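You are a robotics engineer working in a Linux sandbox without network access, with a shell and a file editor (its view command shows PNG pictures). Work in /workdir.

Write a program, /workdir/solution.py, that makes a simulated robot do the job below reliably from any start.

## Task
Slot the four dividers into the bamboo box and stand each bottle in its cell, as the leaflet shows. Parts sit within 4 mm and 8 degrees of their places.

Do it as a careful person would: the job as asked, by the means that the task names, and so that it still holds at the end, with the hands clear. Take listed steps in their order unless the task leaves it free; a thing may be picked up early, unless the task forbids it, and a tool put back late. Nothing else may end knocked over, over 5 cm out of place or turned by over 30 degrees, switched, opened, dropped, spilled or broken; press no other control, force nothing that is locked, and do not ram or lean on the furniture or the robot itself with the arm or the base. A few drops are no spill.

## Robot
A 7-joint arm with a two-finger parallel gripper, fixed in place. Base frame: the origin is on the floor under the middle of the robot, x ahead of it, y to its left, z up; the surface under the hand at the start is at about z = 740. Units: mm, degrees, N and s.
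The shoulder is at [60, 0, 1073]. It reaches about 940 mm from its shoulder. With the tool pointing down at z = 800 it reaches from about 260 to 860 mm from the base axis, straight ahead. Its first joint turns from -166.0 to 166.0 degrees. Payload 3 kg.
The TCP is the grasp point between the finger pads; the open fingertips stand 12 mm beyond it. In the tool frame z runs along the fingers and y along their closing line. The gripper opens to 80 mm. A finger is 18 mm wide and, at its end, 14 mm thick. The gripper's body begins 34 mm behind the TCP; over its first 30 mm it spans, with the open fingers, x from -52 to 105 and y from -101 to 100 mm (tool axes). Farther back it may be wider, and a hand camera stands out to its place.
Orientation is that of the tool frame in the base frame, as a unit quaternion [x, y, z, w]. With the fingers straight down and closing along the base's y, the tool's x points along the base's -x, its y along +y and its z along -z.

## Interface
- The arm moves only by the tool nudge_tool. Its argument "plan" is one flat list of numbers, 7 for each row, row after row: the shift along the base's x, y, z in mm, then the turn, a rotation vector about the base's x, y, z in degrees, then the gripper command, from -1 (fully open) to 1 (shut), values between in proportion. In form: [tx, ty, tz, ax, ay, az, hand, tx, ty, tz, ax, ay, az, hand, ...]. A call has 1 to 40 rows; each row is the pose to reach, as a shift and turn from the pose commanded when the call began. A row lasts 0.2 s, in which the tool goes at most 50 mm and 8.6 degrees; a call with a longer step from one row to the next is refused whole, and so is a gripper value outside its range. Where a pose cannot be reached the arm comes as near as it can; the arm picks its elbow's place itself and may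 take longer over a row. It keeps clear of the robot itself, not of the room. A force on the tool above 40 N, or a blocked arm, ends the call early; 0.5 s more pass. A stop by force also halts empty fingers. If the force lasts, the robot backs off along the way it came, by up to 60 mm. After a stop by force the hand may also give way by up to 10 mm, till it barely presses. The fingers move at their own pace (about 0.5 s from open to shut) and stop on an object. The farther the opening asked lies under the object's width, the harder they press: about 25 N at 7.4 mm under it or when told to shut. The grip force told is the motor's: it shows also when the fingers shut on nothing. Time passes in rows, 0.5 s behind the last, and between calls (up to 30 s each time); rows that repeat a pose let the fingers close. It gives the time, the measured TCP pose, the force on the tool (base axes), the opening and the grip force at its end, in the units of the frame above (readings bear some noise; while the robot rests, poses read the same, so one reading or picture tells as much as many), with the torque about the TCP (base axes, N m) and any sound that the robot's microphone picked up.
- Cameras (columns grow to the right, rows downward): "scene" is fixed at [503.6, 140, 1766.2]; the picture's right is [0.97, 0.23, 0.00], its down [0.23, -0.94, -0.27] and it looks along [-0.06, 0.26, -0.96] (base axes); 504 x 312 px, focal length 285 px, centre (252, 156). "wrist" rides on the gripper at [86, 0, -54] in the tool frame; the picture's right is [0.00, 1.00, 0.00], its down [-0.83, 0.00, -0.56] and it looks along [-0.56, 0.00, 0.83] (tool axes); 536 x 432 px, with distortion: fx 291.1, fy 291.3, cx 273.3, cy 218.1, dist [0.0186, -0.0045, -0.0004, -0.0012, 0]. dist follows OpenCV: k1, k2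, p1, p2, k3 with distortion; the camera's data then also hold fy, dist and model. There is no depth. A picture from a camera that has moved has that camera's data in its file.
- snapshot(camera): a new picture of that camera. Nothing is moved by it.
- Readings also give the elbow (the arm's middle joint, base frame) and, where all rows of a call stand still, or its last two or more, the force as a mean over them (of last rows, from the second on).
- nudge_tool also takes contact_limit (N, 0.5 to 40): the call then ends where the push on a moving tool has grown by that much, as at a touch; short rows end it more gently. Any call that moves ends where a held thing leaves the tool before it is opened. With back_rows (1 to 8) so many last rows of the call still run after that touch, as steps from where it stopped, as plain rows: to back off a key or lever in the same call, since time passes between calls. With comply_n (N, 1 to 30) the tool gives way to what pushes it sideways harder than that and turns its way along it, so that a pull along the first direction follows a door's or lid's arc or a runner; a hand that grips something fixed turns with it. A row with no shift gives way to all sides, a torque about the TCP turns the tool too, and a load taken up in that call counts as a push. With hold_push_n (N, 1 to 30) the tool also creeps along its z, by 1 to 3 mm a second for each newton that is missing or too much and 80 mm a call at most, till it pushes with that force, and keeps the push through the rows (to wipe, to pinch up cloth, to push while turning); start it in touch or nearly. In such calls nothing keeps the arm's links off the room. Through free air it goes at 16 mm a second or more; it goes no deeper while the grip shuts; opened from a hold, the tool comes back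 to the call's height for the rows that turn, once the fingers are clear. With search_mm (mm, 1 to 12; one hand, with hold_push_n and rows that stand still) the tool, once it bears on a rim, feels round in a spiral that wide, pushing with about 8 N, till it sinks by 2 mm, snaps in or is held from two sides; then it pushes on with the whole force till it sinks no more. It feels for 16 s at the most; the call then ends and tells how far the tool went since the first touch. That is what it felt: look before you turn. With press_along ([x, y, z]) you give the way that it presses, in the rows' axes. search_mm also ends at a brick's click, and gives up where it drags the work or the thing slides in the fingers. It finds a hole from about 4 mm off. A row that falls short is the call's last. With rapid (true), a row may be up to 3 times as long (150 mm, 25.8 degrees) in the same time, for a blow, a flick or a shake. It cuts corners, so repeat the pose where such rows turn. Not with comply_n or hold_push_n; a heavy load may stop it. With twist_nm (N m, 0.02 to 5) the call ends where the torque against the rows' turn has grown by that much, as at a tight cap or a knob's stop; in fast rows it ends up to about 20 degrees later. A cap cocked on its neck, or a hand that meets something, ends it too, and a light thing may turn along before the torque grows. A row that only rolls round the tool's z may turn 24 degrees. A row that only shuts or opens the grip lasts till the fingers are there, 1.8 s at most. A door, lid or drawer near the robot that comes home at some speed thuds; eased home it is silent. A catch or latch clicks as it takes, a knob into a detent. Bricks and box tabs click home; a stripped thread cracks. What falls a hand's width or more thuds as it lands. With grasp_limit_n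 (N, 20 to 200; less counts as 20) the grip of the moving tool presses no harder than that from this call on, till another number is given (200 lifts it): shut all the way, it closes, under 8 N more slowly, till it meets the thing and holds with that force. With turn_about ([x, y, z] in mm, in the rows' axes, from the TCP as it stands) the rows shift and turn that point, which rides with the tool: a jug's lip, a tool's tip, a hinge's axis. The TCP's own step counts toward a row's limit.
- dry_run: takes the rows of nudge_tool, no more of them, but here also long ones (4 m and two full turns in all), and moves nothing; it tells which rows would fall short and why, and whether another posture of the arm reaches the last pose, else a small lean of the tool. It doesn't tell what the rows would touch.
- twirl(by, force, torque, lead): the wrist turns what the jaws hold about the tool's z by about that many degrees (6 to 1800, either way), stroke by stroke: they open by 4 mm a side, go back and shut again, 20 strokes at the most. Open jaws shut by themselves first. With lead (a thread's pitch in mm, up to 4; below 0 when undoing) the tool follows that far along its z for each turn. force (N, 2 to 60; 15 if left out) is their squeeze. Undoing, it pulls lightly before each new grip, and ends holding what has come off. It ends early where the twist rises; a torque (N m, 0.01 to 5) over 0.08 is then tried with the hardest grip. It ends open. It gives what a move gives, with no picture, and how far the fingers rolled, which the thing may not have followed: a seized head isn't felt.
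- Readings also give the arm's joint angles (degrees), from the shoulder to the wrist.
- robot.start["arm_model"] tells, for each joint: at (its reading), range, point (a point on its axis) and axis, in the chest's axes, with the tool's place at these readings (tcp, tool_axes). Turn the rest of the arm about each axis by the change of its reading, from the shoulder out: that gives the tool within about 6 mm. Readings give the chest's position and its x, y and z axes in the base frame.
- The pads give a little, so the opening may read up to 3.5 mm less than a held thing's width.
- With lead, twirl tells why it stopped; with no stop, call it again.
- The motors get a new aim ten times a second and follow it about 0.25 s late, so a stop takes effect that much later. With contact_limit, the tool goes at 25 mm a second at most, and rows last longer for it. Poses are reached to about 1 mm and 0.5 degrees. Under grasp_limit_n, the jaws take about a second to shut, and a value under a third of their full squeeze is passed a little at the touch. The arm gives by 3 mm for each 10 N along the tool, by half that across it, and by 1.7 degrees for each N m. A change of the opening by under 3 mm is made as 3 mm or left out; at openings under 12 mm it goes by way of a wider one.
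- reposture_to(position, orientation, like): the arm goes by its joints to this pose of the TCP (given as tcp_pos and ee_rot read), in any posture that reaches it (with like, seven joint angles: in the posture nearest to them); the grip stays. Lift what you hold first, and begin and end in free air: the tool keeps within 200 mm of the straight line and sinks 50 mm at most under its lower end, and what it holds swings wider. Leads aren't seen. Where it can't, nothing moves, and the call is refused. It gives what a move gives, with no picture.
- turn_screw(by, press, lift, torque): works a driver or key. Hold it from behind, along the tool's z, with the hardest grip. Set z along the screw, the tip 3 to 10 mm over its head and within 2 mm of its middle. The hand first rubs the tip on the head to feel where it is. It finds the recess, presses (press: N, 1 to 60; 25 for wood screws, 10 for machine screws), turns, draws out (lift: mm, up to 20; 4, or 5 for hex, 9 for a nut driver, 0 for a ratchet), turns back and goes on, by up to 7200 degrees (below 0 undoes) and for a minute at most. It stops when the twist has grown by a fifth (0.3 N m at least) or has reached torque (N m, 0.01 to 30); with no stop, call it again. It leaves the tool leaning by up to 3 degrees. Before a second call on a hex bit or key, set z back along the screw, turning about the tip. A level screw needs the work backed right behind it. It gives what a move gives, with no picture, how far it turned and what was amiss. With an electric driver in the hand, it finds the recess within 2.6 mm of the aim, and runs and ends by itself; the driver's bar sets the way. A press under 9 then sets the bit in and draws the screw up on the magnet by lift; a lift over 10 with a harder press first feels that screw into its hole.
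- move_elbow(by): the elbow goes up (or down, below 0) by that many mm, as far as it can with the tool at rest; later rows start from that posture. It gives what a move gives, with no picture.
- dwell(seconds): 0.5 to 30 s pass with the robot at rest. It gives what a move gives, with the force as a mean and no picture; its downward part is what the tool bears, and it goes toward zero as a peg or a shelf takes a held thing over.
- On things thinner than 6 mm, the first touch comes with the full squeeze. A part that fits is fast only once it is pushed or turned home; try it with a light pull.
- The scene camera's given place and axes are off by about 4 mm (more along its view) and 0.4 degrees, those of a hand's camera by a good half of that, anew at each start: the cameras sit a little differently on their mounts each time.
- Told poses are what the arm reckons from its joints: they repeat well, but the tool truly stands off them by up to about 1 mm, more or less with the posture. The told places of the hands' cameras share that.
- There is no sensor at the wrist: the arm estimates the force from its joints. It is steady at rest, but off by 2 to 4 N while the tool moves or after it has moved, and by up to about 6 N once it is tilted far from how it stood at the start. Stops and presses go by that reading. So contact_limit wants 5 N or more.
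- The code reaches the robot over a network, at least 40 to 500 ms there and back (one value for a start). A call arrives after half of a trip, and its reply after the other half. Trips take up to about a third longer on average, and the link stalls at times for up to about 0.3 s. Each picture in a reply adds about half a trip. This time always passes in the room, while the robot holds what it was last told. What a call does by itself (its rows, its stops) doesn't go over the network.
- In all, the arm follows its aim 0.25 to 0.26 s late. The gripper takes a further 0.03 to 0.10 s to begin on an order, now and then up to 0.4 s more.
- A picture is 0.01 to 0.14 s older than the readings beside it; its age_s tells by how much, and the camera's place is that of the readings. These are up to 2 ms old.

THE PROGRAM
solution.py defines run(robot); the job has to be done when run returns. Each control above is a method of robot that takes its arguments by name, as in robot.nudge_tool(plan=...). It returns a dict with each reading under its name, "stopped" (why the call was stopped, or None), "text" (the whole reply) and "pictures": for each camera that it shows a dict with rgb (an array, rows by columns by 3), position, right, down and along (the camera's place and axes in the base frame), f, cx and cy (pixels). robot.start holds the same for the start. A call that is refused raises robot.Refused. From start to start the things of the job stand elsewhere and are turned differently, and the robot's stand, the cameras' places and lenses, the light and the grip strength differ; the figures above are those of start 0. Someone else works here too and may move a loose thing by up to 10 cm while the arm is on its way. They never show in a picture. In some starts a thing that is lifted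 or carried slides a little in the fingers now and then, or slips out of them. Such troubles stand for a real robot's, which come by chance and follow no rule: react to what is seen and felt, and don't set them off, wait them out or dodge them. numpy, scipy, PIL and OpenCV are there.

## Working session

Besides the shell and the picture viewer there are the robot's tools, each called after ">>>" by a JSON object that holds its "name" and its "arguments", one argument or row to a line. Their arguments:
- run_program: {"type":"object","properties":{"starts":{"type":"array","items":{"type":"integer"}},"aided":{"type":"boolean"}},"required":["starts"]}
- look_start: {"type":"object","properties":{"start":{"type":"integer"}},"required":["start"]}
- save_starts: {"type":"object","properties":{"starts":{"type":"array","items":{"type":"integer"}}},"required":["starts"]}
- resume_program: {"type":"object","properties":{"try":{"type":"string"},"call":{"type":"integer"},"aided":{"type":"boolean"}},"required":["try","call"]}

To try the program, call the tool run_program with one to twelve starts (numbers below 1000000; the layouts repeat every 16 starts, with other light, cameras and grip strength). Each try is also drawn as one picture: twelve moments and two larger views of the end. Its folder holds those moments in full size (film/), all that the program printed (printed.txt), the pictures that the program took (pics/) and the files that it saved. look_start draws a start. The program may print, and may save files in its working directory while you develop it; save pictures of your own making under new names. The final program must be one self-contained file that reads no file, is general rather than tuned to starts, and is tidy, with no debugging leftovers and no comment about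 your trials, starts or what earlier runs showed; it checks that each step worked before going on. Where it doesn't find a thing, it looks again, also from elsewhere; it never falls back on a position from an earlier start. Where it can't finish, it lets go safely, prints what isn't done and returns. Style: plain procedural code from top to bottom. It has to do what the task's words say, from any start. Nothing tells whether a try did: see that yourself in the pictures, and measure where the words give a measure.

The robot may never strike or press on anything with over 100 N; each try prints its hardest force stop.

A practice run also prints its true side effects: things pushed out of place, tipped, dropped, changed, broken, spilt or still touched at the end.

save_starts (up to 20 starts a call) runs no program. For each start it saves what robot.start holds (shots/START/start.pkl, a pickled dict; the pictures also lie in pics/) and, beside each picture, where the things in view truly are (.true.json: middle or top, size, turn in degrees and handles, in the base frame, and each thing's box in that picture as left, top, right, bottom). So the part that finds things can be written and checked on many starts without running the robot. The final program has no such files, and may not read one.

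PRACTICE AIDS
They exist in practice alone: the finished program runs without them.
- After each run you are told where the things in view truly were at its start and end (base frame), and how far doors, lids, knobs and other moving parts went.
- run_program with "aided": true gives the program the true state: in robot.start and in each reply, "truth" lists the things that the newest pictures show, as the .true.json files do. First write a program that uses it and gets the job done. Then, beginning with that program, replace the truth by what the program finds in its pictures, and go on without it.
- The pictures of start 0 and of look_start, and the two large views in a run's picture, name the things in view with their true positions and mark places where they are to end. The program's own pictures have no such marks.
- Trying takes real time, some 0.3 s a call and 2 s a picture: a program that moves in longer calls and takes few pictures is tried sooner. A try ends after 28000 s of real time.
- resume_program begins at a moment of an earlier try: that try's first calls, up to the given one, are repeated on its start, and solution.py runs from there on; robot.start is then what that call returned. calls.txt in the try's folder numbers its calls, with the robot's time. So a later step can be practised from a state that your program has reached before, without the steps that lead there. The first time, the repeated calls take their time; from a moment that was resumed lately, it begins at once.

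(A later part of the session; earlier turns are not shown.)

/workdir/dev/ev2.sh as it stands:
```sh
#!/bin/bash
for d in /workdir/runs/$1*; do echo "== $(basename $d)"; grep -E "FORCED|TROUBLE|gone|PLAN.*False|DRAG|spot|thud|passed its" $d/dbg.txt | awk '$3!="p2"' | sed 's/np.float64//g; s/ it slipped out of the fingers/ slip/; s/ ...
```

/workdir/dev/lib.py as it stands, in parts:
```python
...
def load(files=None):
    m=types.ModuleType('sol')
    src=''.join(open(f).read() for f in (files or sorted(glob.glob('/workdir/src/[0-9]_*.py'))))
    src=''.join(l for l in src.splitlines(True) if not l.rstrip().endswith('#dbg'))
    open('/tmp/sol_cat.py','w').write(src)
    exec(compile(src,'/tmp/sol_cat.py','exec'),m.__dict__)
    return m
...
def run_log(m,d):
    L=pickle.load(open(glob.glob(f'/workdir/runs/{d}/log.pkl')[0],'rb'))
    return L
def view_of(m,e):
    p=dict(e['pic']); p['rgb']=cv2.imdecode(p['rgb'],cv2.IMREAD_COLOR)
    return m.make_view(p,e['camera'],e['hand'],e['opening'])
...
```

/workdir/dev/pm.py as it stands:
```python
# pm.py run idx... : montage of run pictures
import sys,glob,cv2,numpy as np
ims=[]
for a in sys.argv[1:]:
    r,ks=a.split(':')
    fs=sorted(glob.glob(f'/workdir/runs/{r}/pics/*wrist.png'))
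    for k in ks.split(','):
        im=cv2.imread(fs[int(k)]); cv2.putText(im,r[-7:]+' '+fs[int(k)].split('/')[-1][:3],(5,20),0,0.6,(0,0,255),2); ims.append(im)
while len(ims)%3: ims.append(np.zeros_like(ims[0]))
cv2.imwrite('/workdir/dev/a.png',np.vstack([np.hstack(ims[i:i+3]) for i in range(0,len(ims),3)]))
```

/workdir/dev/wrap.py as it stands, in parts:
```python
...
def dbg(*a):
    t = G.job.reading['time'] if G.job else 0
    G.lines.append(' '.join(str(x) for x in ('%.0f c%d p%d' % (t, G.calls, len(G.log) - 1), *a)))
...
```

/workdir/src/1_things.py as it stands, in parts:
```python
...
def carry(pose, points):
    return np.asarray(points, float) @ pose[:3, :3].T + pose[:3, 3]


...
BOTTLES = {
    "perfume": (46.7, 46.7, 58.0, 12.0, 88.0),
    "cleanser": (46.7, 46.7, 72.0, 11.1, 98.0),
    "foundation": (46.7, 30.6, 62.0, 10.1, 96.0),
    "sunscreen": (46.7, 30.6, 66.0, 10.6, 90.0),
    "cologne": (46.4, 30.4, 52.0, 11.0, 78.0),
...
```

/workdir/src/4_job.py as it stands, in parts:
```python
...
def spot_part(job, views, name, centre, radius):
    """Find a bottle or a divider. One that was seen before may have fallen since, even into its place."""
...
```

>>> {"name": "run_program", "arguments": {
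  "starts": [1,4,7,10,13,14],
  "aided": true
}}

```text
start 1: the program ran to its end; ended at 1137 s after 546 calls; force stops 0; side effects: none; picture: runs/025_start1/film.png
truly, at the start (base frame, mm): bamboo box middle [476.0, 409.0, 759.0], turned 35.0 degrees; long divider middle [361.0, 700.0, 771.0], turned -45.0 degrees; short divider middle [332.0, 672.0, 771.0], turned -45.0 degrees; short divider middle [304.0, 643.0, 771.0], turned -45.0 degrees; short divider middle [276.0, 615.0, 771.0], turned -45.0 degrees; perfume bottle middle [704.0, 266.0, 784.0], turned -114.0 degrees; cleanser bottle middle [563.0, 273.0, 789.0], turned 34.0 degrees; foundation bottle middle [736.0, 199.0, 788.0], turned 27.0 degrees; sunscreen bottle middle [457.0, 572.0, 785.0], turned -1.0 degrees; cologne bottle middle [637.0, 462.0, 779.0], turned 141.0 degrees; hair oil bottle middle [770.0, 63.0, 782.0], turned 16.0 degrees; nail polish bottle middle [363.0, 551.0, 780.0], turned -80.0 degrees; nail polish bottle middle [806.0, 414.0, 780.0], turned -110.0 degrees
truly, at the end (base frame, mm): bamboo box middle [476.0, 409.0, 759.0], turned 35.0 degrees; long divider middle [481.0, 402.0, 771.0], turned 35.0 degrees; short divider middle [443.0, 385.0, 771.0], turned 125.0 degrees; short divider middle [489.0, 418.0, 771.0], turned 125.0 degrees; short divider middle [523.0, 442.0, 771.0], turned 125.0 degrees; perfume bottle middle [408.0, 387.0, 792.0], turned 35.0 degrees; cleanser bottle middle [454.0, 419.0, 797.0], turned 34.0 degrees; foundation bottle middle [495.0, 447.0, 796.0], turned -56.0 degrees; sunscreen bottle middle [527.0, 471.0, 793.0], turned -56.0 degrees; cologne bottle middle [435.0, 347.0, 787.0], turned 35.0 degrees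; hair oil bottle middle [481.0, 380.0, 790.0], turned 34.0 degrees; nail polish bottle middle [522.0, 408.0, 788.0], turned -145.0 degrees; nail polish bottle middle [555.0, 431.0, 788.0], turned 37.0 degrees
victims ['cleanser', 'perfume', 'hair oil', 'cologne']
long divider: it slipped out of the fingers
perfume: it slipped out of the fingers
perfume: it slipped out of the fingers
cleanser: it slipped out of the fingers
cologne: it slipped out of the fingers
cologne: it slipped out of the fingers
cologne: it slipped out of the fingers
hair oil: it slipped out of the fingers
Not done: nothing
cpu 207, time 1137, calls 546, pictures 137

start 4: the program ran to its end; ended at 847 s after 425 calls; force stops 0; side effects: organizer red was dropped, not set down; organizer beige was dropped, not set down; organizer purple was dropped, not set down; picture: runs/025_start4/film.png
truly, at the start (base frame, mm): bamboo box middle [411.0, 551.0, 759.0], turned -82.0 degrees; long divider middle [255.0, 735.0, 771.0], turned -45.0 degrees; short divider middle [226.0, 707.0, 771.0], turned -45.0 degrees; short divider middle [198.0, 679.0, 771.0], turned -45.0 degrees; short divider middle [170.0, 651.0, 771.0], turned -45.0 degrees; perfume bottle middle [593.0, 388.0, 784.0], turned 84.0 degrees; cleanser bottle middle [503.0, 265.0, 789.0], turned -101.0 degrees; foundation bottle middle [779.0, 446.0, 788.0], turned 140.0 degrees; sunscreen bottle middle [361.0, 296.0, 785.0], turned 82.0 degrees; cologne bottle middle [591.0, 481.0, 779.0], turned 138.0 degrees; hair oil bottle middle [703.0, 297.0, 782.0], turned 125.0 degrees; nail polish bottle middle [659.0, 447.0, 780.0], turned -2.0 degrees; nail polish bottle middle [619.0, 90.0, 780.0], turned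 103.0 degrees
truly, at the end (base frame, mm): bamboo box middle [411.0, 549.0, 759.0], turned -82.0 degrees; long divider middle [403.0, 548.0, 771.0], turned -82.0 degrees; short divider middle [405.0, 590.0, 771.0], turned 8.0 degrees; short divider middle [413.0, 533.0, 771.0], turned 8.0 degrees; short divider middle [420.0, 493.0, 771.0], turned 8.0 degrees; perfume bottle middle [420.0, 621.0, 792.0], turned 98.0 degrees; cleanser bottle middle [430.0, 565.0, 797.0], turned -82.0 degrees; foundation bottle middle [436.0, 517.0, 796.0], turned -171.0 degrees; sunscreen bottle middle [443.0, 478.0, 793.0], turned 9.0 degrees; cologne bottle middle [373.0, 613.0, 787.0], turned -81.0 degrees; hair oil bottle middle [380.0, 557.0, 790.0], turned -81.0 degrees; nail polish bottle middle [388.0, 509.0, 788.0], turned 99.0 degrees; nail polish bottle middle [394.0, 468.0, 788.0], turned -81.0 degrees; leaflet middle [621.0, 712.0, 873.0], turned -42.0 degrees
victims ['perfume', 'cleanser', 'foundation', 'red polish']
perfume: it slipped out of the fingers
cleanser: it slipped out of the fingers
foundation: it slipped out of the fingers
red polish: it slipped out of the fingers
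Not done: nothing
cpu 117, time 846, calls 425, pictures 110

start 7: the program ran to its end; ended at 1005 s after 423 calls; force stops 0; side effects: organizer purple was dropped, not set down; organizer yellow was dropped, not set down; organizer pink was dropped, not set down; picture: runs/025_start7/film.png
truly, at the start (base frame, mm): bamboo box middle [272.0, 547.0, 759.0], turned -67.0 degrees; long divider middle [184.0, 806.0, 771.0], turned -45.0 degrees; short divider middle [155.0, 778.0, 771.0], turned -45.0 degrees; short divider middle [127.0, 750.0, 771.0], turned -45.0 degrees; short divider middle [99.0, 721.0, 771.0], turned -45.0 degrees; perfume bottle middle [743.0, 523.0, 784.0], turned -161.0 degrees; cleanser bottle middle [542.0, 497.0, 789.0], turned 34.0 degrees; foundation bottle middle [629.0, 407.0, 788.0], turned 79.0 degrees; sunscreen bottle middle [394.0, 287.0, 785.0], turned -47.0 degrees; cologne bottle middle [491.0, 329.0, 779.0], turned 16.0 degrees; hair oil bottle middle [396.0, 401.0, 782.0], turned -53.0 degrees; nail polish bottle middle [438.0, 576.0, 780.0], turned -78.0 degrees; nail polish bottle middle [493.0, 420.0, 780.0], turned 45.0 degrees
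truly, at the end (base frame, mm): bamboo box middle [273.0, 545.0, 759.0], turned -67.0 degrees; long divider middle [265.0, 542.0, 771.0], turned -67.0 degrees; short divider middle [256.0, 583.0, 771.0], turned 23.0 degrees; short divider middle [279.0, 530.0, 771.0], turned 23.0 degrees; short divider middle [295.0, 492.0, 771.0], turned 23.0 degrees; perfume bottle middle [263.0, 616.0, 792.0], turned -67.0 degrees; cleanser bottle middle [286.0, 565.0, 797.0], turned 112.0 degrees; foundation bottle middle [305.0, 520.0, 796.0], turned 23.0 degrees; sunscreen bottle middle [322.0, 482.0, 793.0], turned 23.0 degrees; cologne bottle middle [220.0, 597.0, 787.0], turned 113.0 degrees; hair oil bottle middle [241.0, 545.0, 790.0], turned 113.0 degrees; nail polish bottle middle [260.0, 500.0, 788.0], turned -67.0 degrees; nail polish bottle middle [278.0, 463.0, 788.0], turned 114.0 degrees; leaflet middle [512.0, 810.0, 873.0], turned -57.0 degrees
victims ['sunscreen', 'pink polish', 'perfume', 'cleanser']
perfume: it slipped out of the fingers
cleanser: it slipped out of the fingers
sunscreen: it slipped out of the fingers
pink polish: it slipped out of the fingers
Not done: nothing
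cpu 101, time 1004, calls 423, pictures 108

start 10: the program ran to its end; ended at 726 s after 304 calls; force stops 0; side effects: none; picture: runs/025_start10/film.png
truly, at the start (base frame, mm): bamboo box middle [286.0, 556.0, 759.0], turned 121.0 degrees; long divider middle [219.0, 771.0, 771.0], turned -45.0 degrees; short divider middle [191.0, 742.0, 771.0], turned -45.0 degrees; short divider middle [163.0, 714.0, 771.0], turned -45.0 degrees; short divider middle [134.0, 686.0, 771.0], turned -45.0 degrees; perfume bottle middle [764.0, 498.0, 784.0], turned 33.0 degrees; cleanser bottle middle [463.0, 401.0, 789.0], turned 19.0 degrees; foundation bottle middle [523.0, 245.0, 788.0], turned 136.0 degrees; sunscreen bottle middle [355.0, 657.0, 785.0], turned 141.0 degrees; cologne bottle middle [576.0, 144.0, 779.0], turned 3.0 degrees; hair oil bottle middle [654.0, 359.0, 782.0], turned -61.0 degrees; nail polish bottle middle [477.0, 593.0, 780.0], turned 101.0 degrees; nail polish bottle middle [629.0, 226.0, 780.0], turned 45.0 degrees
truly, at the end (base frame, mm): bamboo box middle [287.0, 554.0, 759.0], turned 121.0 degrees; long divider middle [295.0, 558.0, 771.0], turned 121.0 degrees; short divider middle [308.0, 519.0, 771.0], turned -150.0 degrees; short divider middle [279.0, 568.0, 771.0], turned -149.0 degrees; short divider middle [258.0, 603.0, 771.0], turned -149.0 degrees; perfume bottle middle [306.0, 485.0, 792.0], turned 121.0 degrees; cleanser bottle middle [389.0, 618.0, 763.0], turned -19.0 degrees; foundation bottle middle [506.0, 224.0, 788.0], turned 132.0 degrees; sunscreen bottle middle [373.0, 723.0, 755.0], turned 168.0 degrees; cologne bottle middle [576.0, 144.0, 779.0], turned 3.0 degrees; hair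 oil bottle middle [655.0, 360.0, 782.0], turned -65.0 degrees; nail polish bottle middle [477.0, 593.0, 780.0], turned 101.0 degrees; nail polish bottle middle [629.0, 226.0, 780.0], turned 45.0 degrees
victims ['cleanser', 'pink polish', 'perfume', 'hair oil']
perfume: it slipped out of the fingers
cleanser: it slipped out of the fingers
Stopped: cannot find: cleanser
Not done: cleanser, foundation, sunscreen, cologne, hair oil, red polish, pink polish
cpu 175, time 726, calls 304, pictures 79

start 13: the program ran to its end; ended at 245 s after 97 calls; force stops 0; side effects: none; picture: runs/025_start13/film.png
truly, at the start (base frame, mm): bamboo box middle [56.0, 531.0, 759.0], turned -60.0 degrees; long divider middle [42.0, 806.0, 771.0], turned -45.0 degrees; short divider middle [14.0, 778.0, 771.0], turned -45.0 degrees; short divider middle [-14.0, 750.0, 771.0], turned -45.0 degrees; short divider middle [-42.0, 721.0, 771.0], turned -45.0 degrees; perfume bottle middle [149.0, 627.0, 784.0], turned 63.0 degrees; cleanser bottle middle [592.0, 463.0, 789.0], turned -104.0 degrees; foundation bottle middle [231.0, 589.0, 788.0], turned -136.0 degrees; sunscreen bottle middle [397.0, 218.0, 785.0], turned -10.0 degrees; cologne bottle middle [367.0, 449.0, 779.0], turned -130.0 degrees; hair oil bottle middle [483.0, 349.0, 782.0], turned -108.0 degrees; nail polish bottle middle [310.0, 483.0, 780.0], turned 21.0 degrees; nail polish bottle middle [359.0, 364.0, 780.0], turned 163.0 degrees; leaflet middle [435.0, 805.0, 873.0], turned -52.0 degrees
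truly, at the end (base frame, mm): bamboo box middle [57.0, 528.0, 759.0], turned -60.0 degrees; long divider middle [49.0, 524.0, 771.0], turned -60.0 degrees; short divider middle [36.0, 563.0, 771.0], turned 30.0 degrees; short divider middle [-154.0, 901.0, 763.0], turned 132.0 degrees; short divider middle [-42.0, 721.0, 771.0], turned -45.0 degrees; perfume bottle middle [149.0, 627.0, 784.0], turned 63.0 degrees; cleanser bottle middle [592.0, 463.0, 789.0], turned -104.0 degrees; foundation bottle middle [231.0, 589.0, 788.0], turned -136.0 degrees; sunscreen bottle middle [397.0, 218.0, 785.0], turned -10.0 degrees; cologne bottle middle [367.0, 449.0, 779.0], turned -130.0 degrees; hair oil bottle middle [483.0, 349.0, 782.0], turned -108.0 degrees; nail polish bottle middle [310.0, 483.0, 780.0], turned 21.0 degrees; nail polish bottle middle [359.0, 364.0, 780.0], turned 163.0 degrees
victims ['hair oil', 'cleanser', 'foundation', 'sunscreen']
short divider 2: it slipped out of the fingers
Stopped: the arm did not get there (out of reach)
Not done: short divider 2, short divider 3, perfume, cleanser, foundation, sunscreen, cologne, hair oil, red polish, pink polish
cpu 61, time 245, calls 97, pictures 29

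start 14: the program ran to its end; ended at 1352 s after 615 calls; force stops 0; side effects: organizer orange was dropped, not set down; organizer red was dropped, not set down; organizer pink was dropped, not set down; picture: runs/025_start14/film.png
truly, at the start (base frame, mm): bamboo box middle [399.0, 582.0, 759.0], turned 145.0 degrees; long divider middle [254.0, 806.0, 771.0], turned -45.0 degrees; short divider middle [226.0, 778.0, 771.0], turned -45.0 degrees; short divider middle [198.0, 750.0, 771.0], turned -45.0 degrees; short divider middle [170.0, 721.0, 771.0], turned -45.0 degrees; perfume bottle middle [466.0, 349.0, 784.0], turned -83.0 degrees; cleanser bottle middle [554.0, 633.0, 789.0], turned -121.0 degrees; foundation bottle middle [640.0, 522.0, 788.0], turned 89.0 degrees; sunscreen bottle middle [297.0, 520.0, 785.0], turned -148.0 degrees; cologne bottle middle [550.0, 302.0, 779.0], turned -57.0 degrees; hair oil bottle middle [803.0, 329.0, 782.0], turned 97.0 degrees; nail polish bottle middle [363.0, 441.0, 780.0], turned -88.0 degrees; nail polish bottle middle [654.0, 356.0, 780.0], turned -180.0 degrees
truly, at the end (base frame, mm): bamboo box middle [396.0, 585.0, 759.0], turned 145.0 degrees; long divider middle [402.0, 592.0, 771.0], turned 145.0 degrees; short divider middle [430.0, 562.0, 771.0], turned -125.0 degrees; short divider middle [383.0, 595.0, 771.0], turned -125.0 degrees; short divider middle [350.0, 618.0, 771.0], turned -125.0 degrees; perfume bottle middle [442.0, 530.0, 792.0], turned -35.0 degrees; cleanser bottle middle [395.0, 562.0, 797.0], turned -35.0 degrees; foundation bottle middle [354.0, 589.0, 796.0], turned 56.0 degrees; sunscreen bottle middle [322.0, 612.0, 793.0], turned -124.0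 degrees; cologne bottle middle [470.0, 569.0, 787.0], turned -35.0 degrees; hair oil bottle middle [423.0, 602.0, 790.0], turned 145.0 degrees; nail polish bottle middle [382.0, 631.0, 788.0], turned 145.0 degrees; nail polish bottle middle [349.0, 654.0, 788.0], turned -35.0 degrees; leaflet middle [681.0, 710.0, 873.0], turned -44.0 degrees
victims ['hair oil', 'cleanser', 'pink polish', 'red polish']
cleanser: it slipped out of the fingers
hair oil: it slipped out of the fingers
hair oil: it slipped out of the fingers
red polish: it slipped out of the fingers
pink polish: it slipped out of the fingers
pink polish: it slipped out of the fingers
pink polish: it slipped out of the fingers
pink polish: it slipped out of the fingers
pink polish: the arm did not get there (out of reach)
Not done: nothing
cpu 314, time 1352, calls 615, pictures 146
```

```bash
cd /workdir; dev/ev2.sh 025_start10; dev/ev2.sh 025_start13; tail -5 runs/025_start13/dbg.txt | cut -c1-220;  dev/ev2.sh 025_start14 | tail -32; dev/ev2.sh 025_start1/ | head -30
```

```text
== 025_start10
c147 p39 TEXT [600.8, 383.4, 950.2] [-0.9, 0.1, 1.4] None ['heard: thud']
c147 p39 FORCED DROP perfume [600.8 383.4 950.2] 52.0
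c148 p39 TROUBLE perfume slip
c154 p41 spot perfume 0.4 TRUE d=[-28.6 -0, 0.3] t=90/90.0
c154 p41 PLAN perfume cost 114 [-1,-0, 0.] [-1, 0, 0.] [388,353,763.] w 46.7 [[0, 509, 28, 178], [0, 385, 15, 
c173 p44 PLAN perfume cost 68 [-1, 0, 0.] [0,0,1.] [360,360,740.] w 24.0 [[25, 428, 10, 177], [65, 493, 31, 39
c176 p45 gone foundation TRUE d=[ 3.7 -25, -0,] t=0/0.0
c181 p47 spot foundation 0.45 TRUE d=[-0.4 -0.5 0,] t=0/0.0
c183 p47 PLAN perfume cost 68 [-1, 0,-0.] [0,0,1.] [360,360,740.] w 24.0 [[25, 429, 10, 176], [65, 493, 31, 39
c198 p51 spot perfume 0.5 TRUE d=[0.3 0, 0.3] t=90/90.0
c198 p51 PLAN perfume cost 101 [ 1, 0,-0.] [1,0,0.] [388,353,763.] w 46.7 [[0, 392, 15, 70], [0, 391, 15, 109]
c215 p54 PLAN perfume cost 68 [1,0,0.] [0,0,1.] [360,360,740.] w 24.0 [[25, 428, 10, 177], [65, 493, 31, 39]]
c276 p65 TEXT [297.4, 517.5, 949.9] [0.5, -0.9, 0.6] None ['heard: thud']
c276 p65 FORCED DROP cleanser [297.4 517.5 949.9] 52.0
c277 p65 TROUBLE cleanser slip
c281 p67 spot cleanser 0.09 TRUE d=[-20.1 -22, 26,] t=90/0.0
c288 p70 spot cleanser 0.13 TRUE d=[ 2, 3,26.] t=90/0.0
c296 p74 spot cleanser 0.13 TRUE d=[ -6.5 -12.8 26,] t=90/0.0
c304 p78 spot cleanser 0.19 TRUE d=[-3.3 -4.1 26,] t=90/0.0
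== 025_start13
c85 p23 TEXT [-31.8, 766.8, 950.6] [-1.6, 1.3, -1.2] stopped in row 5: the held thing left the tool; th ['hear
c85 p23 TROUBLE short 2 slip
c90 p25 spot short 2 0.0 TRUE d=[-433.8 96.8 8.1] t=180/0.0
c96 p28 spot short 2 0.0 TRUE d=[-437.7 103.1 8.1] t=180/0.0
220 c93 p26 move [-180.1  127.1   -0.    -0.1   -0.    31.9] err [-0.09  0.58 -0.31  0.02  0.08  0.34] F [-0.9, 0.3, 0.7] [ 73 -24  -2 134  -1  77   1] w 0.0 
223 c95 p27 move [-220.    12.3   -0.1    0.     0.    32.1] err [ 0.47  0.26 -0.15  0.17 -0.11 -0.22] F [-1.6, -0.1, 1.1] [ 89 -25  12 134   5  77  -5] w 0.0 
223 c96 p28 candidates [0.0, 0.0]
223 c96 p28 spot short divider 2 0.0 TRUE d=[-437.7  103.1    8.1] yaw=-100.8 tilt=180/0.0
245 c97 p28 move [-238.9   64.4  -50.1   -0.1    0.    57.9] err [85.85 -6.24 -8.07 -2.35  0.13 19.73] F [-2.2, 1.6, 1.9] [151  -7 -30 121  -6  72 -17] w 0.0 
c303 p75 PLAN hair oil cost 105 [-1, 0,-0.] [-1, 0, 0.] [435,336,763.] w 17.0 [[20, 702, 36, 23], [20, 531, 39
c323 p78 PLAN hair oil cost 52 [-1, 0, 0.] [0,0,1.] [600,280,740.] w 17.0 [[38, 620, 71, 73], [52, 617, 45, 98
c334 p80 TEXT [718.6, 160.5, 950.3] [0.1, 1.1, 0.2] stopped in row 24: the held thing left the tool; t ['heard
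c334 p80 TROUBLE hair oil slip
c338 p82 spot hair oil 0.04 TRUE d=[ 1,-25, 27.] t=90/0.0
c344 p85 spot hair oil 0.21 TRUE d=[ 8.3 -18.3 27,] t=90/0.0
c352 p89 spot hair oil 0.4 TRUE d=[ 1.1 -0.7 0.2] t=90/90.0
c352 p89 PLAN hair oil cost 66 [ 0, 1,-0.] [0,0,1.] [520,300,740.] w 17.0 [[25, 565, 11, 24], [65, 632, 51, 17
c408 p100 TEXT [362.3, 449.7, 950.1] [0.6, 0.4, 0.0] None ['heard: thud']
c408 p100 FORCED DROP red polish [362.3 449.7 950.1] 51.8
c409 p100 TROUBLE red polish slip
c413 p102 spot red polish 0.61 TRUE d=[-0.4 -0.4 -0,] t=0/0.0
c448 p110 FORCED DROP pink polish [339.4 635.5 949.9] 51.8
c449 p110 TROUBLE pink polish slip
c453 p112 spot pink polish 0.36 TRUE d=[ 292.8 -334.1 12.4] t=0/101.6
c453 p112 PLAN pink polish cost 107 [ 1, 0.2 -0.2] [1,0,0.] [399,388,755.] w 15.0 [[11, 710, 65, 127], [10, 44
c474 p115 PLAN pink polish cost 67 [1,0,0.] [0,0,1.] [600,360,740.] w 15.0 [[44, 496, 23, 46], [46, 629, 43, 9
c488 p117 TEXT [703.3, 256.0, 949.6] [0.7, 0.8, -2.8] stopped in row 4: the held thing left the tool; th ['hea
c488 p117 TROUBLE pink polish slip
c495 p119 spot pink polish 0.57 TRUE d=[-1.7 -0, 0.2] t=90/90.0
c495 p119 PLAN pink polish cost 71 [-1, 0, 0.] [0,0,1.] [520,300,740.] w 15.0 [[25, 713, 66, 86], [65, 520, 15
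c498 p120 PLAN pink polish cost 104 [-1, 0, 0.] [-1, 0, 0.] [599,258,755.] w 15.0 [[0, 664, 48, 107], [0, 555,
c511 p122 TROUBLE pink polish slip
c518 p124 spot pink polish 0.66 TRUE d=[-1.5 0.5 0.2] t=90/90.0
c518 p124 PLAN pink polish cost 71 [-1, 0, 0.] [0,0,1.] [520,300,740.] w 15.0 [[25, 712, 65, 85], [65, 520, 15
c529 p126 TROUBLE pink polish slip
c537 p128 spot pink polish 0.68 TRUE d=[-1.3 0.1 0.2] t=90/90.0
c537 p128 PLAN pink polish cost 104 [ 1,-0,-0.] [1,0,0.] [600,338,755.] w 15.0 [[0, 665, 48, 103], [0, 597, 37
c555 p131 PLAN pink polish cost 67 [1,0,0.] [0,0,1.] [600,360,740.] w 15.0 [[44, 711, 61, 8], [46, 629, 43, 91
c558 p132 TROUBLE pink polish the arm did not get there (out of reach)
c565 p134 spot pink polish 0.71 TRUE d=[0.5 1.8 0.2] t=90/90.0
c565 p134 PLAN pink polish cost 68 [-1,-0, 0.] [0,0,1.] [600,360,740.] w 15.0 [[38, 698, 64, 10], [52, 639, 41
== calls.txt
== dbg.txt
== film
== film.png
== log.pkl
== pics
== printed.txt
== solution.pygrep: /workdir/runs/025_start1/calls.txt/dbg.txt: Not a directory
grep: /workdir/runs/025_start1/dbg.txt/dbg.txt: Not a directory
grep: /workdir/runs/025_start1/film/dbg.txt: No such file or directory
grep: /workdir/runs/025_start1/film.png/dbg.txt: Not a directory
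grep: /workdir/runs/025_start1/log.pkl/dbg.txt: Not a directory
grep: /workdir/runs/025_start1/pics/dbg.txt: No such file or directory
grep: /workdir/runs/025_start1/printed.txt/dbg.txt: Not a directory
grep: /workdir/runs/025_start1/solution.py/dbg.txt: Not a directory
```

```bash
cd /workdir; f() { awk -v a=$2 -v b=$3 '{c=substr($2,2)+0; if(c>=a&&c<=b) print}' runs/$1/dbg.txt | grep -v "ELBOW" | sed 's/stopped in row/STOP/; s/: the force.*//; s/  */ /g; s/ err \[[^]]*\]//' | cut -d' ' -f2- | cut -c1-150; }; f 025_start14 505 511; f 025_start14 525 529;  f 025_start14 556 558; python3 dev/pm.py 025_start10:67,68,70 025_start14:82,83 025_start13:26
```

```text
c505 p121 measure pink polish 0.65 TRUE d=[-1.4 0.7 0.2] yaw=-0.4 tilt=90/90.0
c506 p121 move [ -0.4 -0. -148.3 0. -0.1 -0.7] F [-0.3, 1.3, -0.2] [17 55 -5 74 5 51 60] w 37.4 
c507 p122 measure pink polish 0.55 TRUE d=[-0.9 0.3 0.2] yaw=-0.7 tilt=90/90.0
c508 p122 move [ -0.2 -0.7 -13.9 -0. -0. -0.3] F [-0.3, 1.8, -0.7] [17 57 -5 74 5 50 60] w 37.4 
c509 p122 move [ -0.2 -0.2 -28.2 0. -0. 0. ] F [-0.3, -0.3, -1.2] [17 60 -5 72 6 48 60] w 37.4 
c510 p122 move [0. 0. 0. 0. 0. 0.] F [0.5, 0.3, -1.9] [16 60 -5 72 6 48 60] w 13.7 
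c510 p122 shut 13.7 38.6 [0.5, 0.3, -1.9]
c511 p122 TEXT [783.6, 168.4, 792.7] [0.9, 0.8, -2.5] STOP 6: the held thing left the tool; th []
c511 p122 move [ 0. 0. 35. -0. 0. -0.] F [0.9, 0.8, -2.5] [16 56 -5 74 6 50 60] w 0.0 STOP 6: the held thing left the tool; the commande
c511 p122 TROUBLE pink polish it slipped out of the fingers
c525 p126 measure pink polish 0.51 TRUE d=[-5.1 0.3 0.2] yaw=-0.9 tilt=90/90.0
c526 p126 move [ -7.3 6.9 -12.5 -0. -0. 0.1] F [1.0, -0.6, -1.8] [ -1 73 18 46 4 76 -124] w 37.1 
c527 p126 move [ -7.4 9.1 -25.5 -0. -0. 0. ] F [0.9, 1.0, -2.0] [ 0 73 18 48 4 73 -124] w 37.1 
c528 p126 move [0. 0. 0. 0. 0. 0.] F [0.8, 1.0, -2.1] [ 0 73 18 48 4 73 -124] w 14.0 
c528 p126 shut 14.0 38.8 [0.8, 1.0, -2.1]
c529 p126 TEXT [782.6, 169.0, 794.3] [0.2, 2.1, -1.9] STOP 6: the held thing left the tool; th []
c529 p126 move [ 0. 0. 35. -0. -0. -0.] F [0.2, 2.1, -1.9] [ -1 69 18 52 5 74 -123] w 0.0 STOP 6: the held thing left the tool; the commande
c529 p126 TROUBLE pink polish it slipped out of the fingers
c556 p131 move [ -0.3 2.7 0.1 -45.2 0.3 0.1] F [0.6, 0.8, -0.7] [ 45 56 3 51 -31 106 -42] w 79.6 
c557 p132 measure pink polish 0.69 TRUE d=[0.5 0.9 0.2] yaw=0.9 tilt=90/90.0
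c558 p132 move [ 0.7 29.9 -161.4 -0. -0. 0.7] F [0.6, 1.0, -0.8] [ 48 82 1 25 -30 107 -42] w 36.7 
c558 p132 TROUBLE pink polish the arm did not get there (out of reach)
```

View /workdir/dev/a.png

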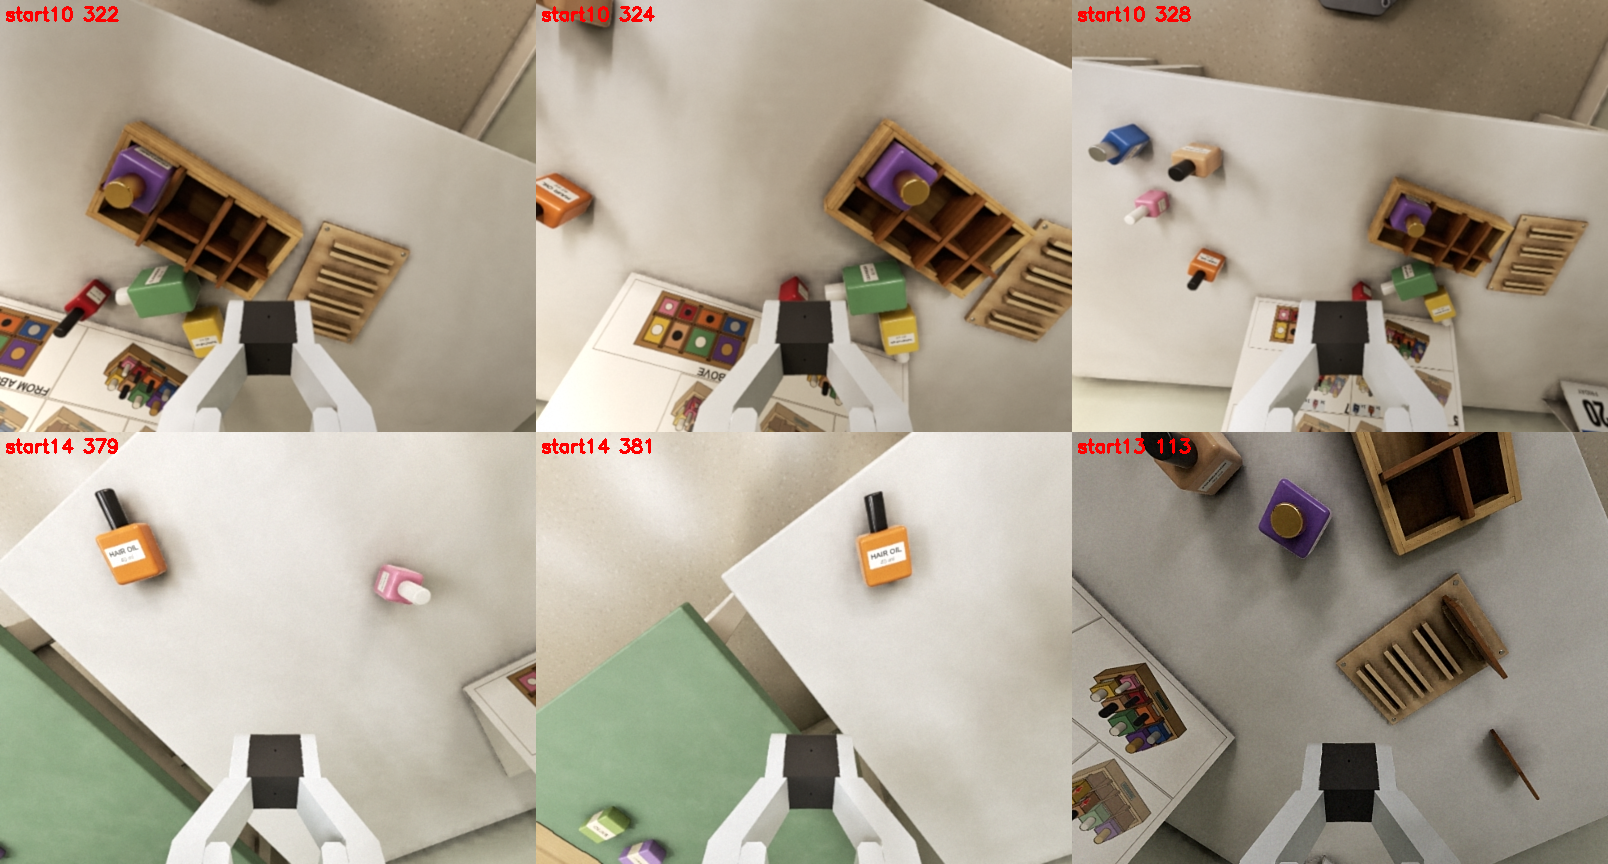

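```bash
cd /workdir/dev; export OMP_NUM_THREADS=1; cat > bcases.py <<'EOF'
from dcases import *
import re
from multiprocessing import Pool
def bcases():
    out=[]
    for d in sorted(glob.glob('../runs/0[12]*/dbg.txt')):
        r=d.split('/')[2]
        if r<'016' or r[:3]=='020': continue
        last=None
        for l in open(d):
            g=re.match(r'\d+ c\d+ p(\d+) spot (.+?) ([-\d.]+) TRUE.*tilt=(\d+)/',l)
            if g and int(g[1])>6 and 'divider' not in g[2] and g[2]!='box' and int(g[4])>20 and last!=g[2]: out.append((r,int(g[1]),g[2],float(g[3])))
            last=g[2] if g and float(g[3])<=0.22 else (last if not g else None)
    return out
m=load()
def one(c):
    r,k,name,q0=c; L=run_log(m,r); V=[view_of(m,L[q]) for q in (k-1,k)]; e=L[k]
    job=m.SimpleNamespace(poses={n:p for n,p in e['poses'].items() if n!=name},placed=[n for n in e['placed'] if n!=name],held=None)
    last=[x['poses'][name] for x in L[:k] if name in x['poses']][-1]; job.lost={name:last}
    centre=m.carry(V[0]['hand'],(0,0,0))[:2]/2+V[1]['hand'][:2,3]/2; t=np.array(e['truth'][name]['centre']); t0=time.time()
    p,q=m.spot_part(job,V,name,centre,RAD)
    d=np.linalg.norm(m.carry(p,(0,0,m.BOTTLES[name][4]/2))-t)
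    return f"{'ok ' if d<4 and q>0.22 else 'BAD'} {r} p{k} {name[:6]} was {q0:.2f} q {q:.2f} d {d:.0f} off {np.linalg.norm(centre-t[:2]):.0f} z {t[2]:.0f} t {time.time()-t0:.0f}"
RAD=float(sys.argv[1]) if len(sys.argv)>1 and __name__=='__main__' else 220
if __name__=='__main__':
    C=bcases(); print(len(C)); I=[int(a) for a in sys.argv[2:]] or range(len(C))
    with Pool(2) as P:
        for i,r in zip(I,P.imap(one,[C[i] for i in I],1)):
            if r.startswith('BAD') or len(sys.argv)>2: print(i,r,flush=True)
EOF
timeout 575 python3 bcases.py 220
```

```text
27
14 BAD 025_start1 p68 cleans was 0.68 q 0.35 d 46 off 234 z 818 t 8
16 BAD 025_start10 p41 perfum was 0.40 q 0.36 d 29 off 54 z 763 t 8
18 BAD 025_start10 p67 cleans was 0.09 q 0.11 d 31 off 169 z 763 t 9
20 BAD 025_start14 p82 hair o was 0.04 q 0.04 d 37 off 69 z 755 t 9
```

```bash
cd /workdir; wc -l src/*; cat src/1_things.py
```

```text
  295 src/1_things.py
  431 src/2_sight.py
  153 src/3_arm.py
  668 src/4_job.py
 1547 total
"""Slot four dividers into a bamboo box and stand eight bottles in its cells.

Every thing is modelled as a few blocks. The wrist camera finds a thing roughly
by its colour and exactly by fitting the blocks' edges to the picture. The same
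blocks serve to choose grasps that keep the hand clear. Poses are 4 x 4 matrices
in the base frame; a thing's origin is the middle of its foot. Units: mm, degrees.
"""
import functools
import itertools
from types import SimpleNamespace

import cv2
import numpy as np
from numpy.linalg import inv, norm
from scipy.ndimage import gaussian_filter, gaussian_filter1d
from scipy.spatial.transform import Rotation


class Trouble(Exception):
    """A step did not work out."""


# ---------------------------------------------------------------- poses

def motion(v):
    """The transform for a shift and a rotation vector, six numbers in all."""
    pose = np.eye(4)
    pose[:3, :3] = Rotation.from_rotvec(np.radians(v[3:])).as_matrix()
    pose[:3, 3] = v[:3]
    return pose


def frame(x=0.0, y=0.0, z=0.0, yaw=0.0):
    return motion([x, y, z, 0, 0, yaw])


def turn_of(pose):
    return Rotation.from_matrix(pose[:3, :3]).as_rotvec(degrees=True)


def carry(pose, points):
    return np.asarray(points, float) @ pose[:3, :3].T + pose[:3, 3]


def shifted(pose, x=0.0, y=0.0, z=0.0):
    return frame(x, y, z) @ pose


def turned(pose, rotvec):
    """The pose turned about its own origin and the base's axes."""
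    result = motion([0, 0, 0, *rotvec]) @ pose
    result[:3, 3] = pose[:3, 3]
    return result


def apart(a, b):
    """Distance and angle between two poses."""
    return norm(a[:3, 3] - b[:3, 3]), norm(turn_of(a @ inv(b)))


def heading(pose):
    return np.degrees(np.arctan2(-pose[0, 1], pose[1, 1]))


def wrap(angle):
    return (angle + 180) % 360 - 180


def hand_pose(x, y, z, yaw, pitch=0.0):
    """Fingers down, camera looking towards yaw; pitch swings the fingertips that way."""
    return frame(x, y, z, yaw) @ motion([0, 0, 0, 0, 180 - pitch, 0])


# ---------------------------------------------------------------- the things

TABLE = 740.0
SHOULDER = np.array([60.0, 0.0, 1073.0])
BOX_FLOOR, BOX_RIM, DIVIDER_HEIGHT = 8.0, 38.0, 46.0
GROOVES_X, GROOVE_Y = (-41.0, 16.0, 57.0), -8.0

# Body length, width and height, cap radius and whole height.
BOTTLES = {
    "perfume": (46.7, 46.7, 58.0, 12.0, 88.0),
    "cleanser": (46.7, 46.7, 72.0, 11.1, 98.0),
    "foundation": (46.7, 30.6, 62.0, 10.1, 96.0),
    "sunscreen": (46.7, 30.6, 66.0, 10.6, 90.0),
    "cologne": (46.4, 30.4, 52.0, 11.0, 78.0),
    "hair oil": (46.4, 30.4, 50.0, 8.5, 84.0),
    "red polish": (30.2, 30.2, 44.0, 7.1, 80.0),
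    "pink polish": (30.4, 30.4, 44.3, 7.5, 80.0),
}

# The leaflet's plan in its order: x, y and yaw in the box, whose name plate faces -y.
# A bottle's labels are on its two y faces.
PLAN = {
    "long divider": (0.0, GROOVE_Y, 0),
    "short divider 1": (GROOVES_X[0], 0.0, 90),
    "short divider 2": (GROOVES_X[1], 0.0, 90),
    "short divider 3": (GROOVES_X[2], 0.0, 90),
    "perfume": (-69.5, 20.5, 0),
    "cleanser": (-12.5, 20.5, 0),
    "foundation": (36.5, 20.5, 90),
    "sunscreen": (77.5, 20.5, 90),
    "cologne": (-69.5, -28.5, 0),
    "hair oil": (-12.5, -28.5, 0),
    "red polish": (36.5, -28.5, 0),
    "pink polish": (77.5, -28.5, 0),
}
DIVIDERS = [name for name in PLAN if name not in BOTTLES]
STAGES = [DIVIDERS[:1], DIVIDERS[1:], list(BOTTLES)]
RACK_SLOTS = {name: frame(0, 60 - 40 * k, 8) for k, name in enumerate(DIVIDERS)}
MIDDLES = {name: frame(z=(BOTTLES[name][2] if name in BOTTLES else DIVIDER_HEIGHT) / 2) for name in PLAN}

# How far a fit may take a thing from its rough pose: shifts, then turns.
STANDING = (4, 4, 0.03, 0.01, 0.01, 6)
LOOSE = (3, 3, 3, 2, 2, 3)

# Attitudes to try for a fallen part: all round, and those that give much the same outline.
ATTITUDES = Rotation.random(250, random_state=0).as_rotvec(degrees=True)
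UPRIGHT, INVERTED, *ON_FACE = [motion([0, 0, 0, turn, 0, 0]) for turn in (0, 180, 90, -90)]
ON_END = [motion([0, 0, 0, 0, turn, 0]) for turn in (90, -90)]
ANY_SIDE = [UPRIGHT, INVERTED, *ON_FACE, *ON_END]
QUARTER_TURNS = [turn @ frame(yaw=yaw) for yaw in (0, 90) for turn in ANY_SIDE]
HALF_TURNS = [turn @ frame(yaw=yaw) for yaw in (0, 180) for turn in (UPRIGHT, INVERTED)]

# Hue, its spread, and the ranges of saturation and brightness, with the table as white.
COLOURS = {
    "perfume": (275, 22, 0.22, 1.1, 0.10, 2),
    "cleanser": (112, 34, 0.15, 0.75, 0.15, 2),
    "foundation": (30, 8, 0.22, 0.62, 0.35, 2),
    "sunscreen": (46, 8, 0.42, 1.1, 0.35, 2),
    "cologne": (220, 15, 0.28, 1.1, 0.10, 2),
    "hair oil": (24, 7, 0.56, 1.1, 0.33, 2),
    "red polish": (-1, 10, 0.45, 1.1, 0.12, 2),
    "pink polish": (-18, 22, 0.14, 0.56, 0.35, 2),
    "box": (36, 8, 0.30, 0.90, 0.15, 2),
    "full rack": (24, 8, 0.55, 1.1, 0.06, 0.72),
    **{name: (23, 7, 0.42, 1.1, 0.06, 2) for name in DIVIDERS},
}

# The sheet leans back on its stand. Its coloured spots, in mm on the sheet: the
# plan view at 0.6 of full size, and some bottles in the other drawings.
SHEET = motion([0, 0, 6, -30, 0, 0])
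SHEET_SPOTS = [(name, 109 + 0.6 * PLAN[name][0], 45 + 0.6 * PLAN[name][1] + dy)
               for name in BOTTLES for dy in (-8, 8)]
SHEET_SPOTS += [("perfume", -126, 69), ("cleanser", -99, 62), ("cologne", -131, 51),
                ("hair oil", -103, 45), ("cologne", -69, 143), ("hair oil", -50, 136),
                ("perfume", 140, 231), ("cleanser", 158, 229), ("red polish", 67, 134)]


def block(x0, x1, y0, y1, z0, z1, radius=0.0):
    """Middle, half sizes and edge radius."""
    return [(x0 + x1) / 2, (y0 + y1) / 2, (z0 + z1) / 2,
            abs(x1 - x0) / 2, abs(y1 - y0) / 2, abs(z1 - z0) / 2, radius]


def spans(half, cuts, width):
    """What is left of -half..half between cuts of that width."""
    ends = [-half] + [c + s * width / 2 for c in cuts for s in (-1, 1)] + [half]
    return list(zip(ends[::2], ends[1::2]))


def build_shapes():
    box = [block(-105.5, 105.5, -56.5, 56.5, 0, BOX_FLOOR)]
    for s in (-1, 1):
        box.append(block(-105.5, 105.5, s * 51, s * 56.5, 0, BOX_RIM))
        box.append(block(s * 100, s * 105.5, -56.5, 56.5, 0, BOX_RIM))
        for width, top in ((6, BOX_RIM - 3.5), (8.7, BOX_RIM)):
            box += [block(a, b, s * 46.5, s * 56.5, 0, top) for a, b in spans(100, GROOVES_X, width)]
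            box += [block(s * 95.5, s * 105.5, a, b, 0, top) for a, b in spans(51, [GROOVE_Y], width)]
    half, top = DIVIDER_HEIGHT / 2, DIVIDER_HEIGHT
    short = [block(-50, 50, -2.5, 2.5, half, top)]
    long = [block(-99, 99, -2.5, 2.5, 0, half)]
    for taper, cut in ((0, 3.5), (1.5, 0)):
        short += [block(a + taper, b - taper, -2.5, 2.5, cut, top - 3.5 + cut) for a, b in spans(50, [GROOVE_Y], 6)]
        long += [block(a + taper, b - taper, -2.5, 2.5, 3.5 - cut, top - cut) for a, b in spans(99, GROOVES_X, 6)]
    shapes = {name: long if name == "long divider" else short for name in DIVIDERS}
    shapes["box"] = box
    shapes["rack"] = [block(-60, 60, -85, 85, 0, 8)] + [
        block(-40, 40, slot[1, 3] + s * 3, slot[1, 3] + s * 8, 0, 20)
        for slot in RACK_SLOTS.values() for s in (-1, 1)]
    shapes["full rack"] = [np.add(b, [*RACK_SLOTS[name][:3, 3], 0, 0, 0, 0])
                           for name in DIVIDERS for b in shapes[name]]
    shapes["leaflet"] = [block(-215, 215, -3, 130, -5, 302)]
    for name, (length, width, body, cap, height) in BOTTLES.items():
        shapes[name] = [block(-length / 2, length / 2, -width / 2, width / 2, 0, body, 5),
                        block(-cap, cap, -cap, cap, body, height, cap)]
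    return {name: np.array(blocks, float) for name, blocks in shapes.items()}


def resting(name, turn):
    """The part turned about its middle, and set on the floor of its frame."""
    pose = turn @ inv(MIDDLES[name])
    return shifted(pose, z=-carry(pose, SKINS[name])[:, 2].min())


def settled(name, pose, turns):
    """The nearest pose in which the part rests on the table in one of those attitudes."""
    rest = max((resting(name, turn) for turn in turns), key=lambda rest: rest[2, :3] @ pose[2, :3])
    return frame(*(pose @ MIDDLES[name])[:2, 3], TABLE, heading(pose @ inv(rest))) @ rest


def laid(name, pose):
    return settled(name, pose, ON_FACE + ON_END if name in BOTTLES else ON_FACE)


def stands(pose):
    return pose[2, 2] > 0.7


def level(pose):
    """How far a fit may take a thing that rests on the table, in its own six directions."""
    up = np.abs(pose[2, :3])
    return *(4.03 - 4 * up), *(0.01 + 6 * up)


def finger_blocks(opening):
    steps = ((9, 0, 14, -8, 12), (10, 3, 20, -21, -8), (11, 6, 27, -34, -21))
    return np.array([block(-x, x, s * (opening / 2 + y0), s * (opening / 2 + y1), z0, z1)
                     for x, y0, y1, z0, z1 in steps for s in (-1, 1)])


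def depth_outside(points, blocks):
    """Distance of each point from the nearest block, negative inside."""
    radius = blocks[:, 6]
    q = np.abs(points[:, None] - blocks[:, :3]) - blocks[:, 3:6]
    side = q[..., :2] + radius[:, None]
    side = norm(np.maximum(side, 0), axis=2) + np.minimum(side.max(2), 0) - radius
    q = np.stack([side, q[..., 2]], 2)
    return (norm(np.maximum(q, 0), axis=2) + np.minimum(q.max(2), 0)).min(1)


def edge_samples(blocks):
    """Points along the true edges: place, direction, both face normals, radius, is-cap."""
    rows, axes = [], np.eye(3)
    for b, k, s1, s2 in itertools.product(blocks, range(3), (-1, 1), (-1, 1)):
        half, radius = b[3:6], b[6]
        is_cap = radius >= half[0]
        if is_cap and k != 2:
            continue
        n1, n2 = s1 * axes[(k + 1) % 3], s2 * axes[(k + 2) % 3]
        reach = half[k] - (3 if is_cap else radius + 1.5)
        for t in np.linspace(-reach, reach, max(5 if half[k] == 2.5 else 3, int(reach / 1.6))):
            place = b[:3] + (n1 + n2) * (half - radius) + t * axes[k]
            rows.append([*place, *axes[k], *n1, *n2, radius, is_cap])
    rows = np.array(rows)
    across = 0.3 * (rows[:, 6:9] - rows[:, 9:12])
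    free = np.minimum(depth_outside(rows[:, :3] + across, blocks),
                      depth_outside(rows[:, :3] - across, blocks)) > 0.1
    return rows[free | (rows[:, 12] > 0)]


def bottle_marks(name):
    """More edge points of a bottle: round the top and the foot of its cap, and round its labels."""
    length, width, body, cap, height = BOTTLES[name]
    x, y, z = np.eye(3)
    rows = []
    for angle in np.radians(np.arange(0, 360, 15)):
        out = np.cos(angle) * x + np.sin(angle) * y
        rows.append([*((cap - 1.5) * out + (height - 1.5) * z), *np.cross(z, out), *out, *z, 1.5, 1])
        rows.append([*(cap * out + body * z), *np.cross(z, out), *out, *out, 0, 1])
    half = (length / 2 - 5.4) * x, 9 * z
    for face, side, (along, across) in itertools.product((y, -y), (-1, 1), (half, half[::-1])):
        for t in np.linspace(-0.8, 0.8, int(norm(along) / 2)):
            place = width / 2 * face + 0.533 * body * z + side * across + t * along
            rows.append([*place, *along / norm(along), *face, *face, 0, 1])
    return np.array(rows)


def surface_points(blocks, step):
    points = []
    for b in blocks:
        grid = np.array(list(itertools.product(
            *[np.linspace(-1, 1, int(np.ceil(2 * h / step)) + 1) for h in b[3:6]])))
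        points.append(b[:3] + grid[np.abs(grid).max(1) == 1] * b[3:6])
    return np.vstack(points)


@functools.cache
def finger_points(opening):
    return surface_points(finger_blocks(opening), 5)


SHAPES = build_shapes()
SKINS = {name: surface_points(SHAPES[name], 12) for name in PLAN}
EDGES = {name: edge_samples(SHAPES[name]) for name in COLOURS}
EDGES.update({name: np.vstack([EDGES[name], bottle_marks(name)]) for name in BOTTLES})
HAND_POINTS = np.vstack([
    surface_points(np.array([block(-21, 21, -102, 102, -50, -34),
                             block(-52, -21, -19, 19, -50, -34),
                             block(68, 107, -16, 16, -60, -40)]), 8),
    surface_points(np.array([block(-21, 21, -102, 102, -100, -50),
                             block(-52, 107, -19, 19, -90, -60),
                             block(-50, 70, -90, 90, -160, -105),
                             block(-50, 50, -50, 50, -260, -160)]), 25)])
```

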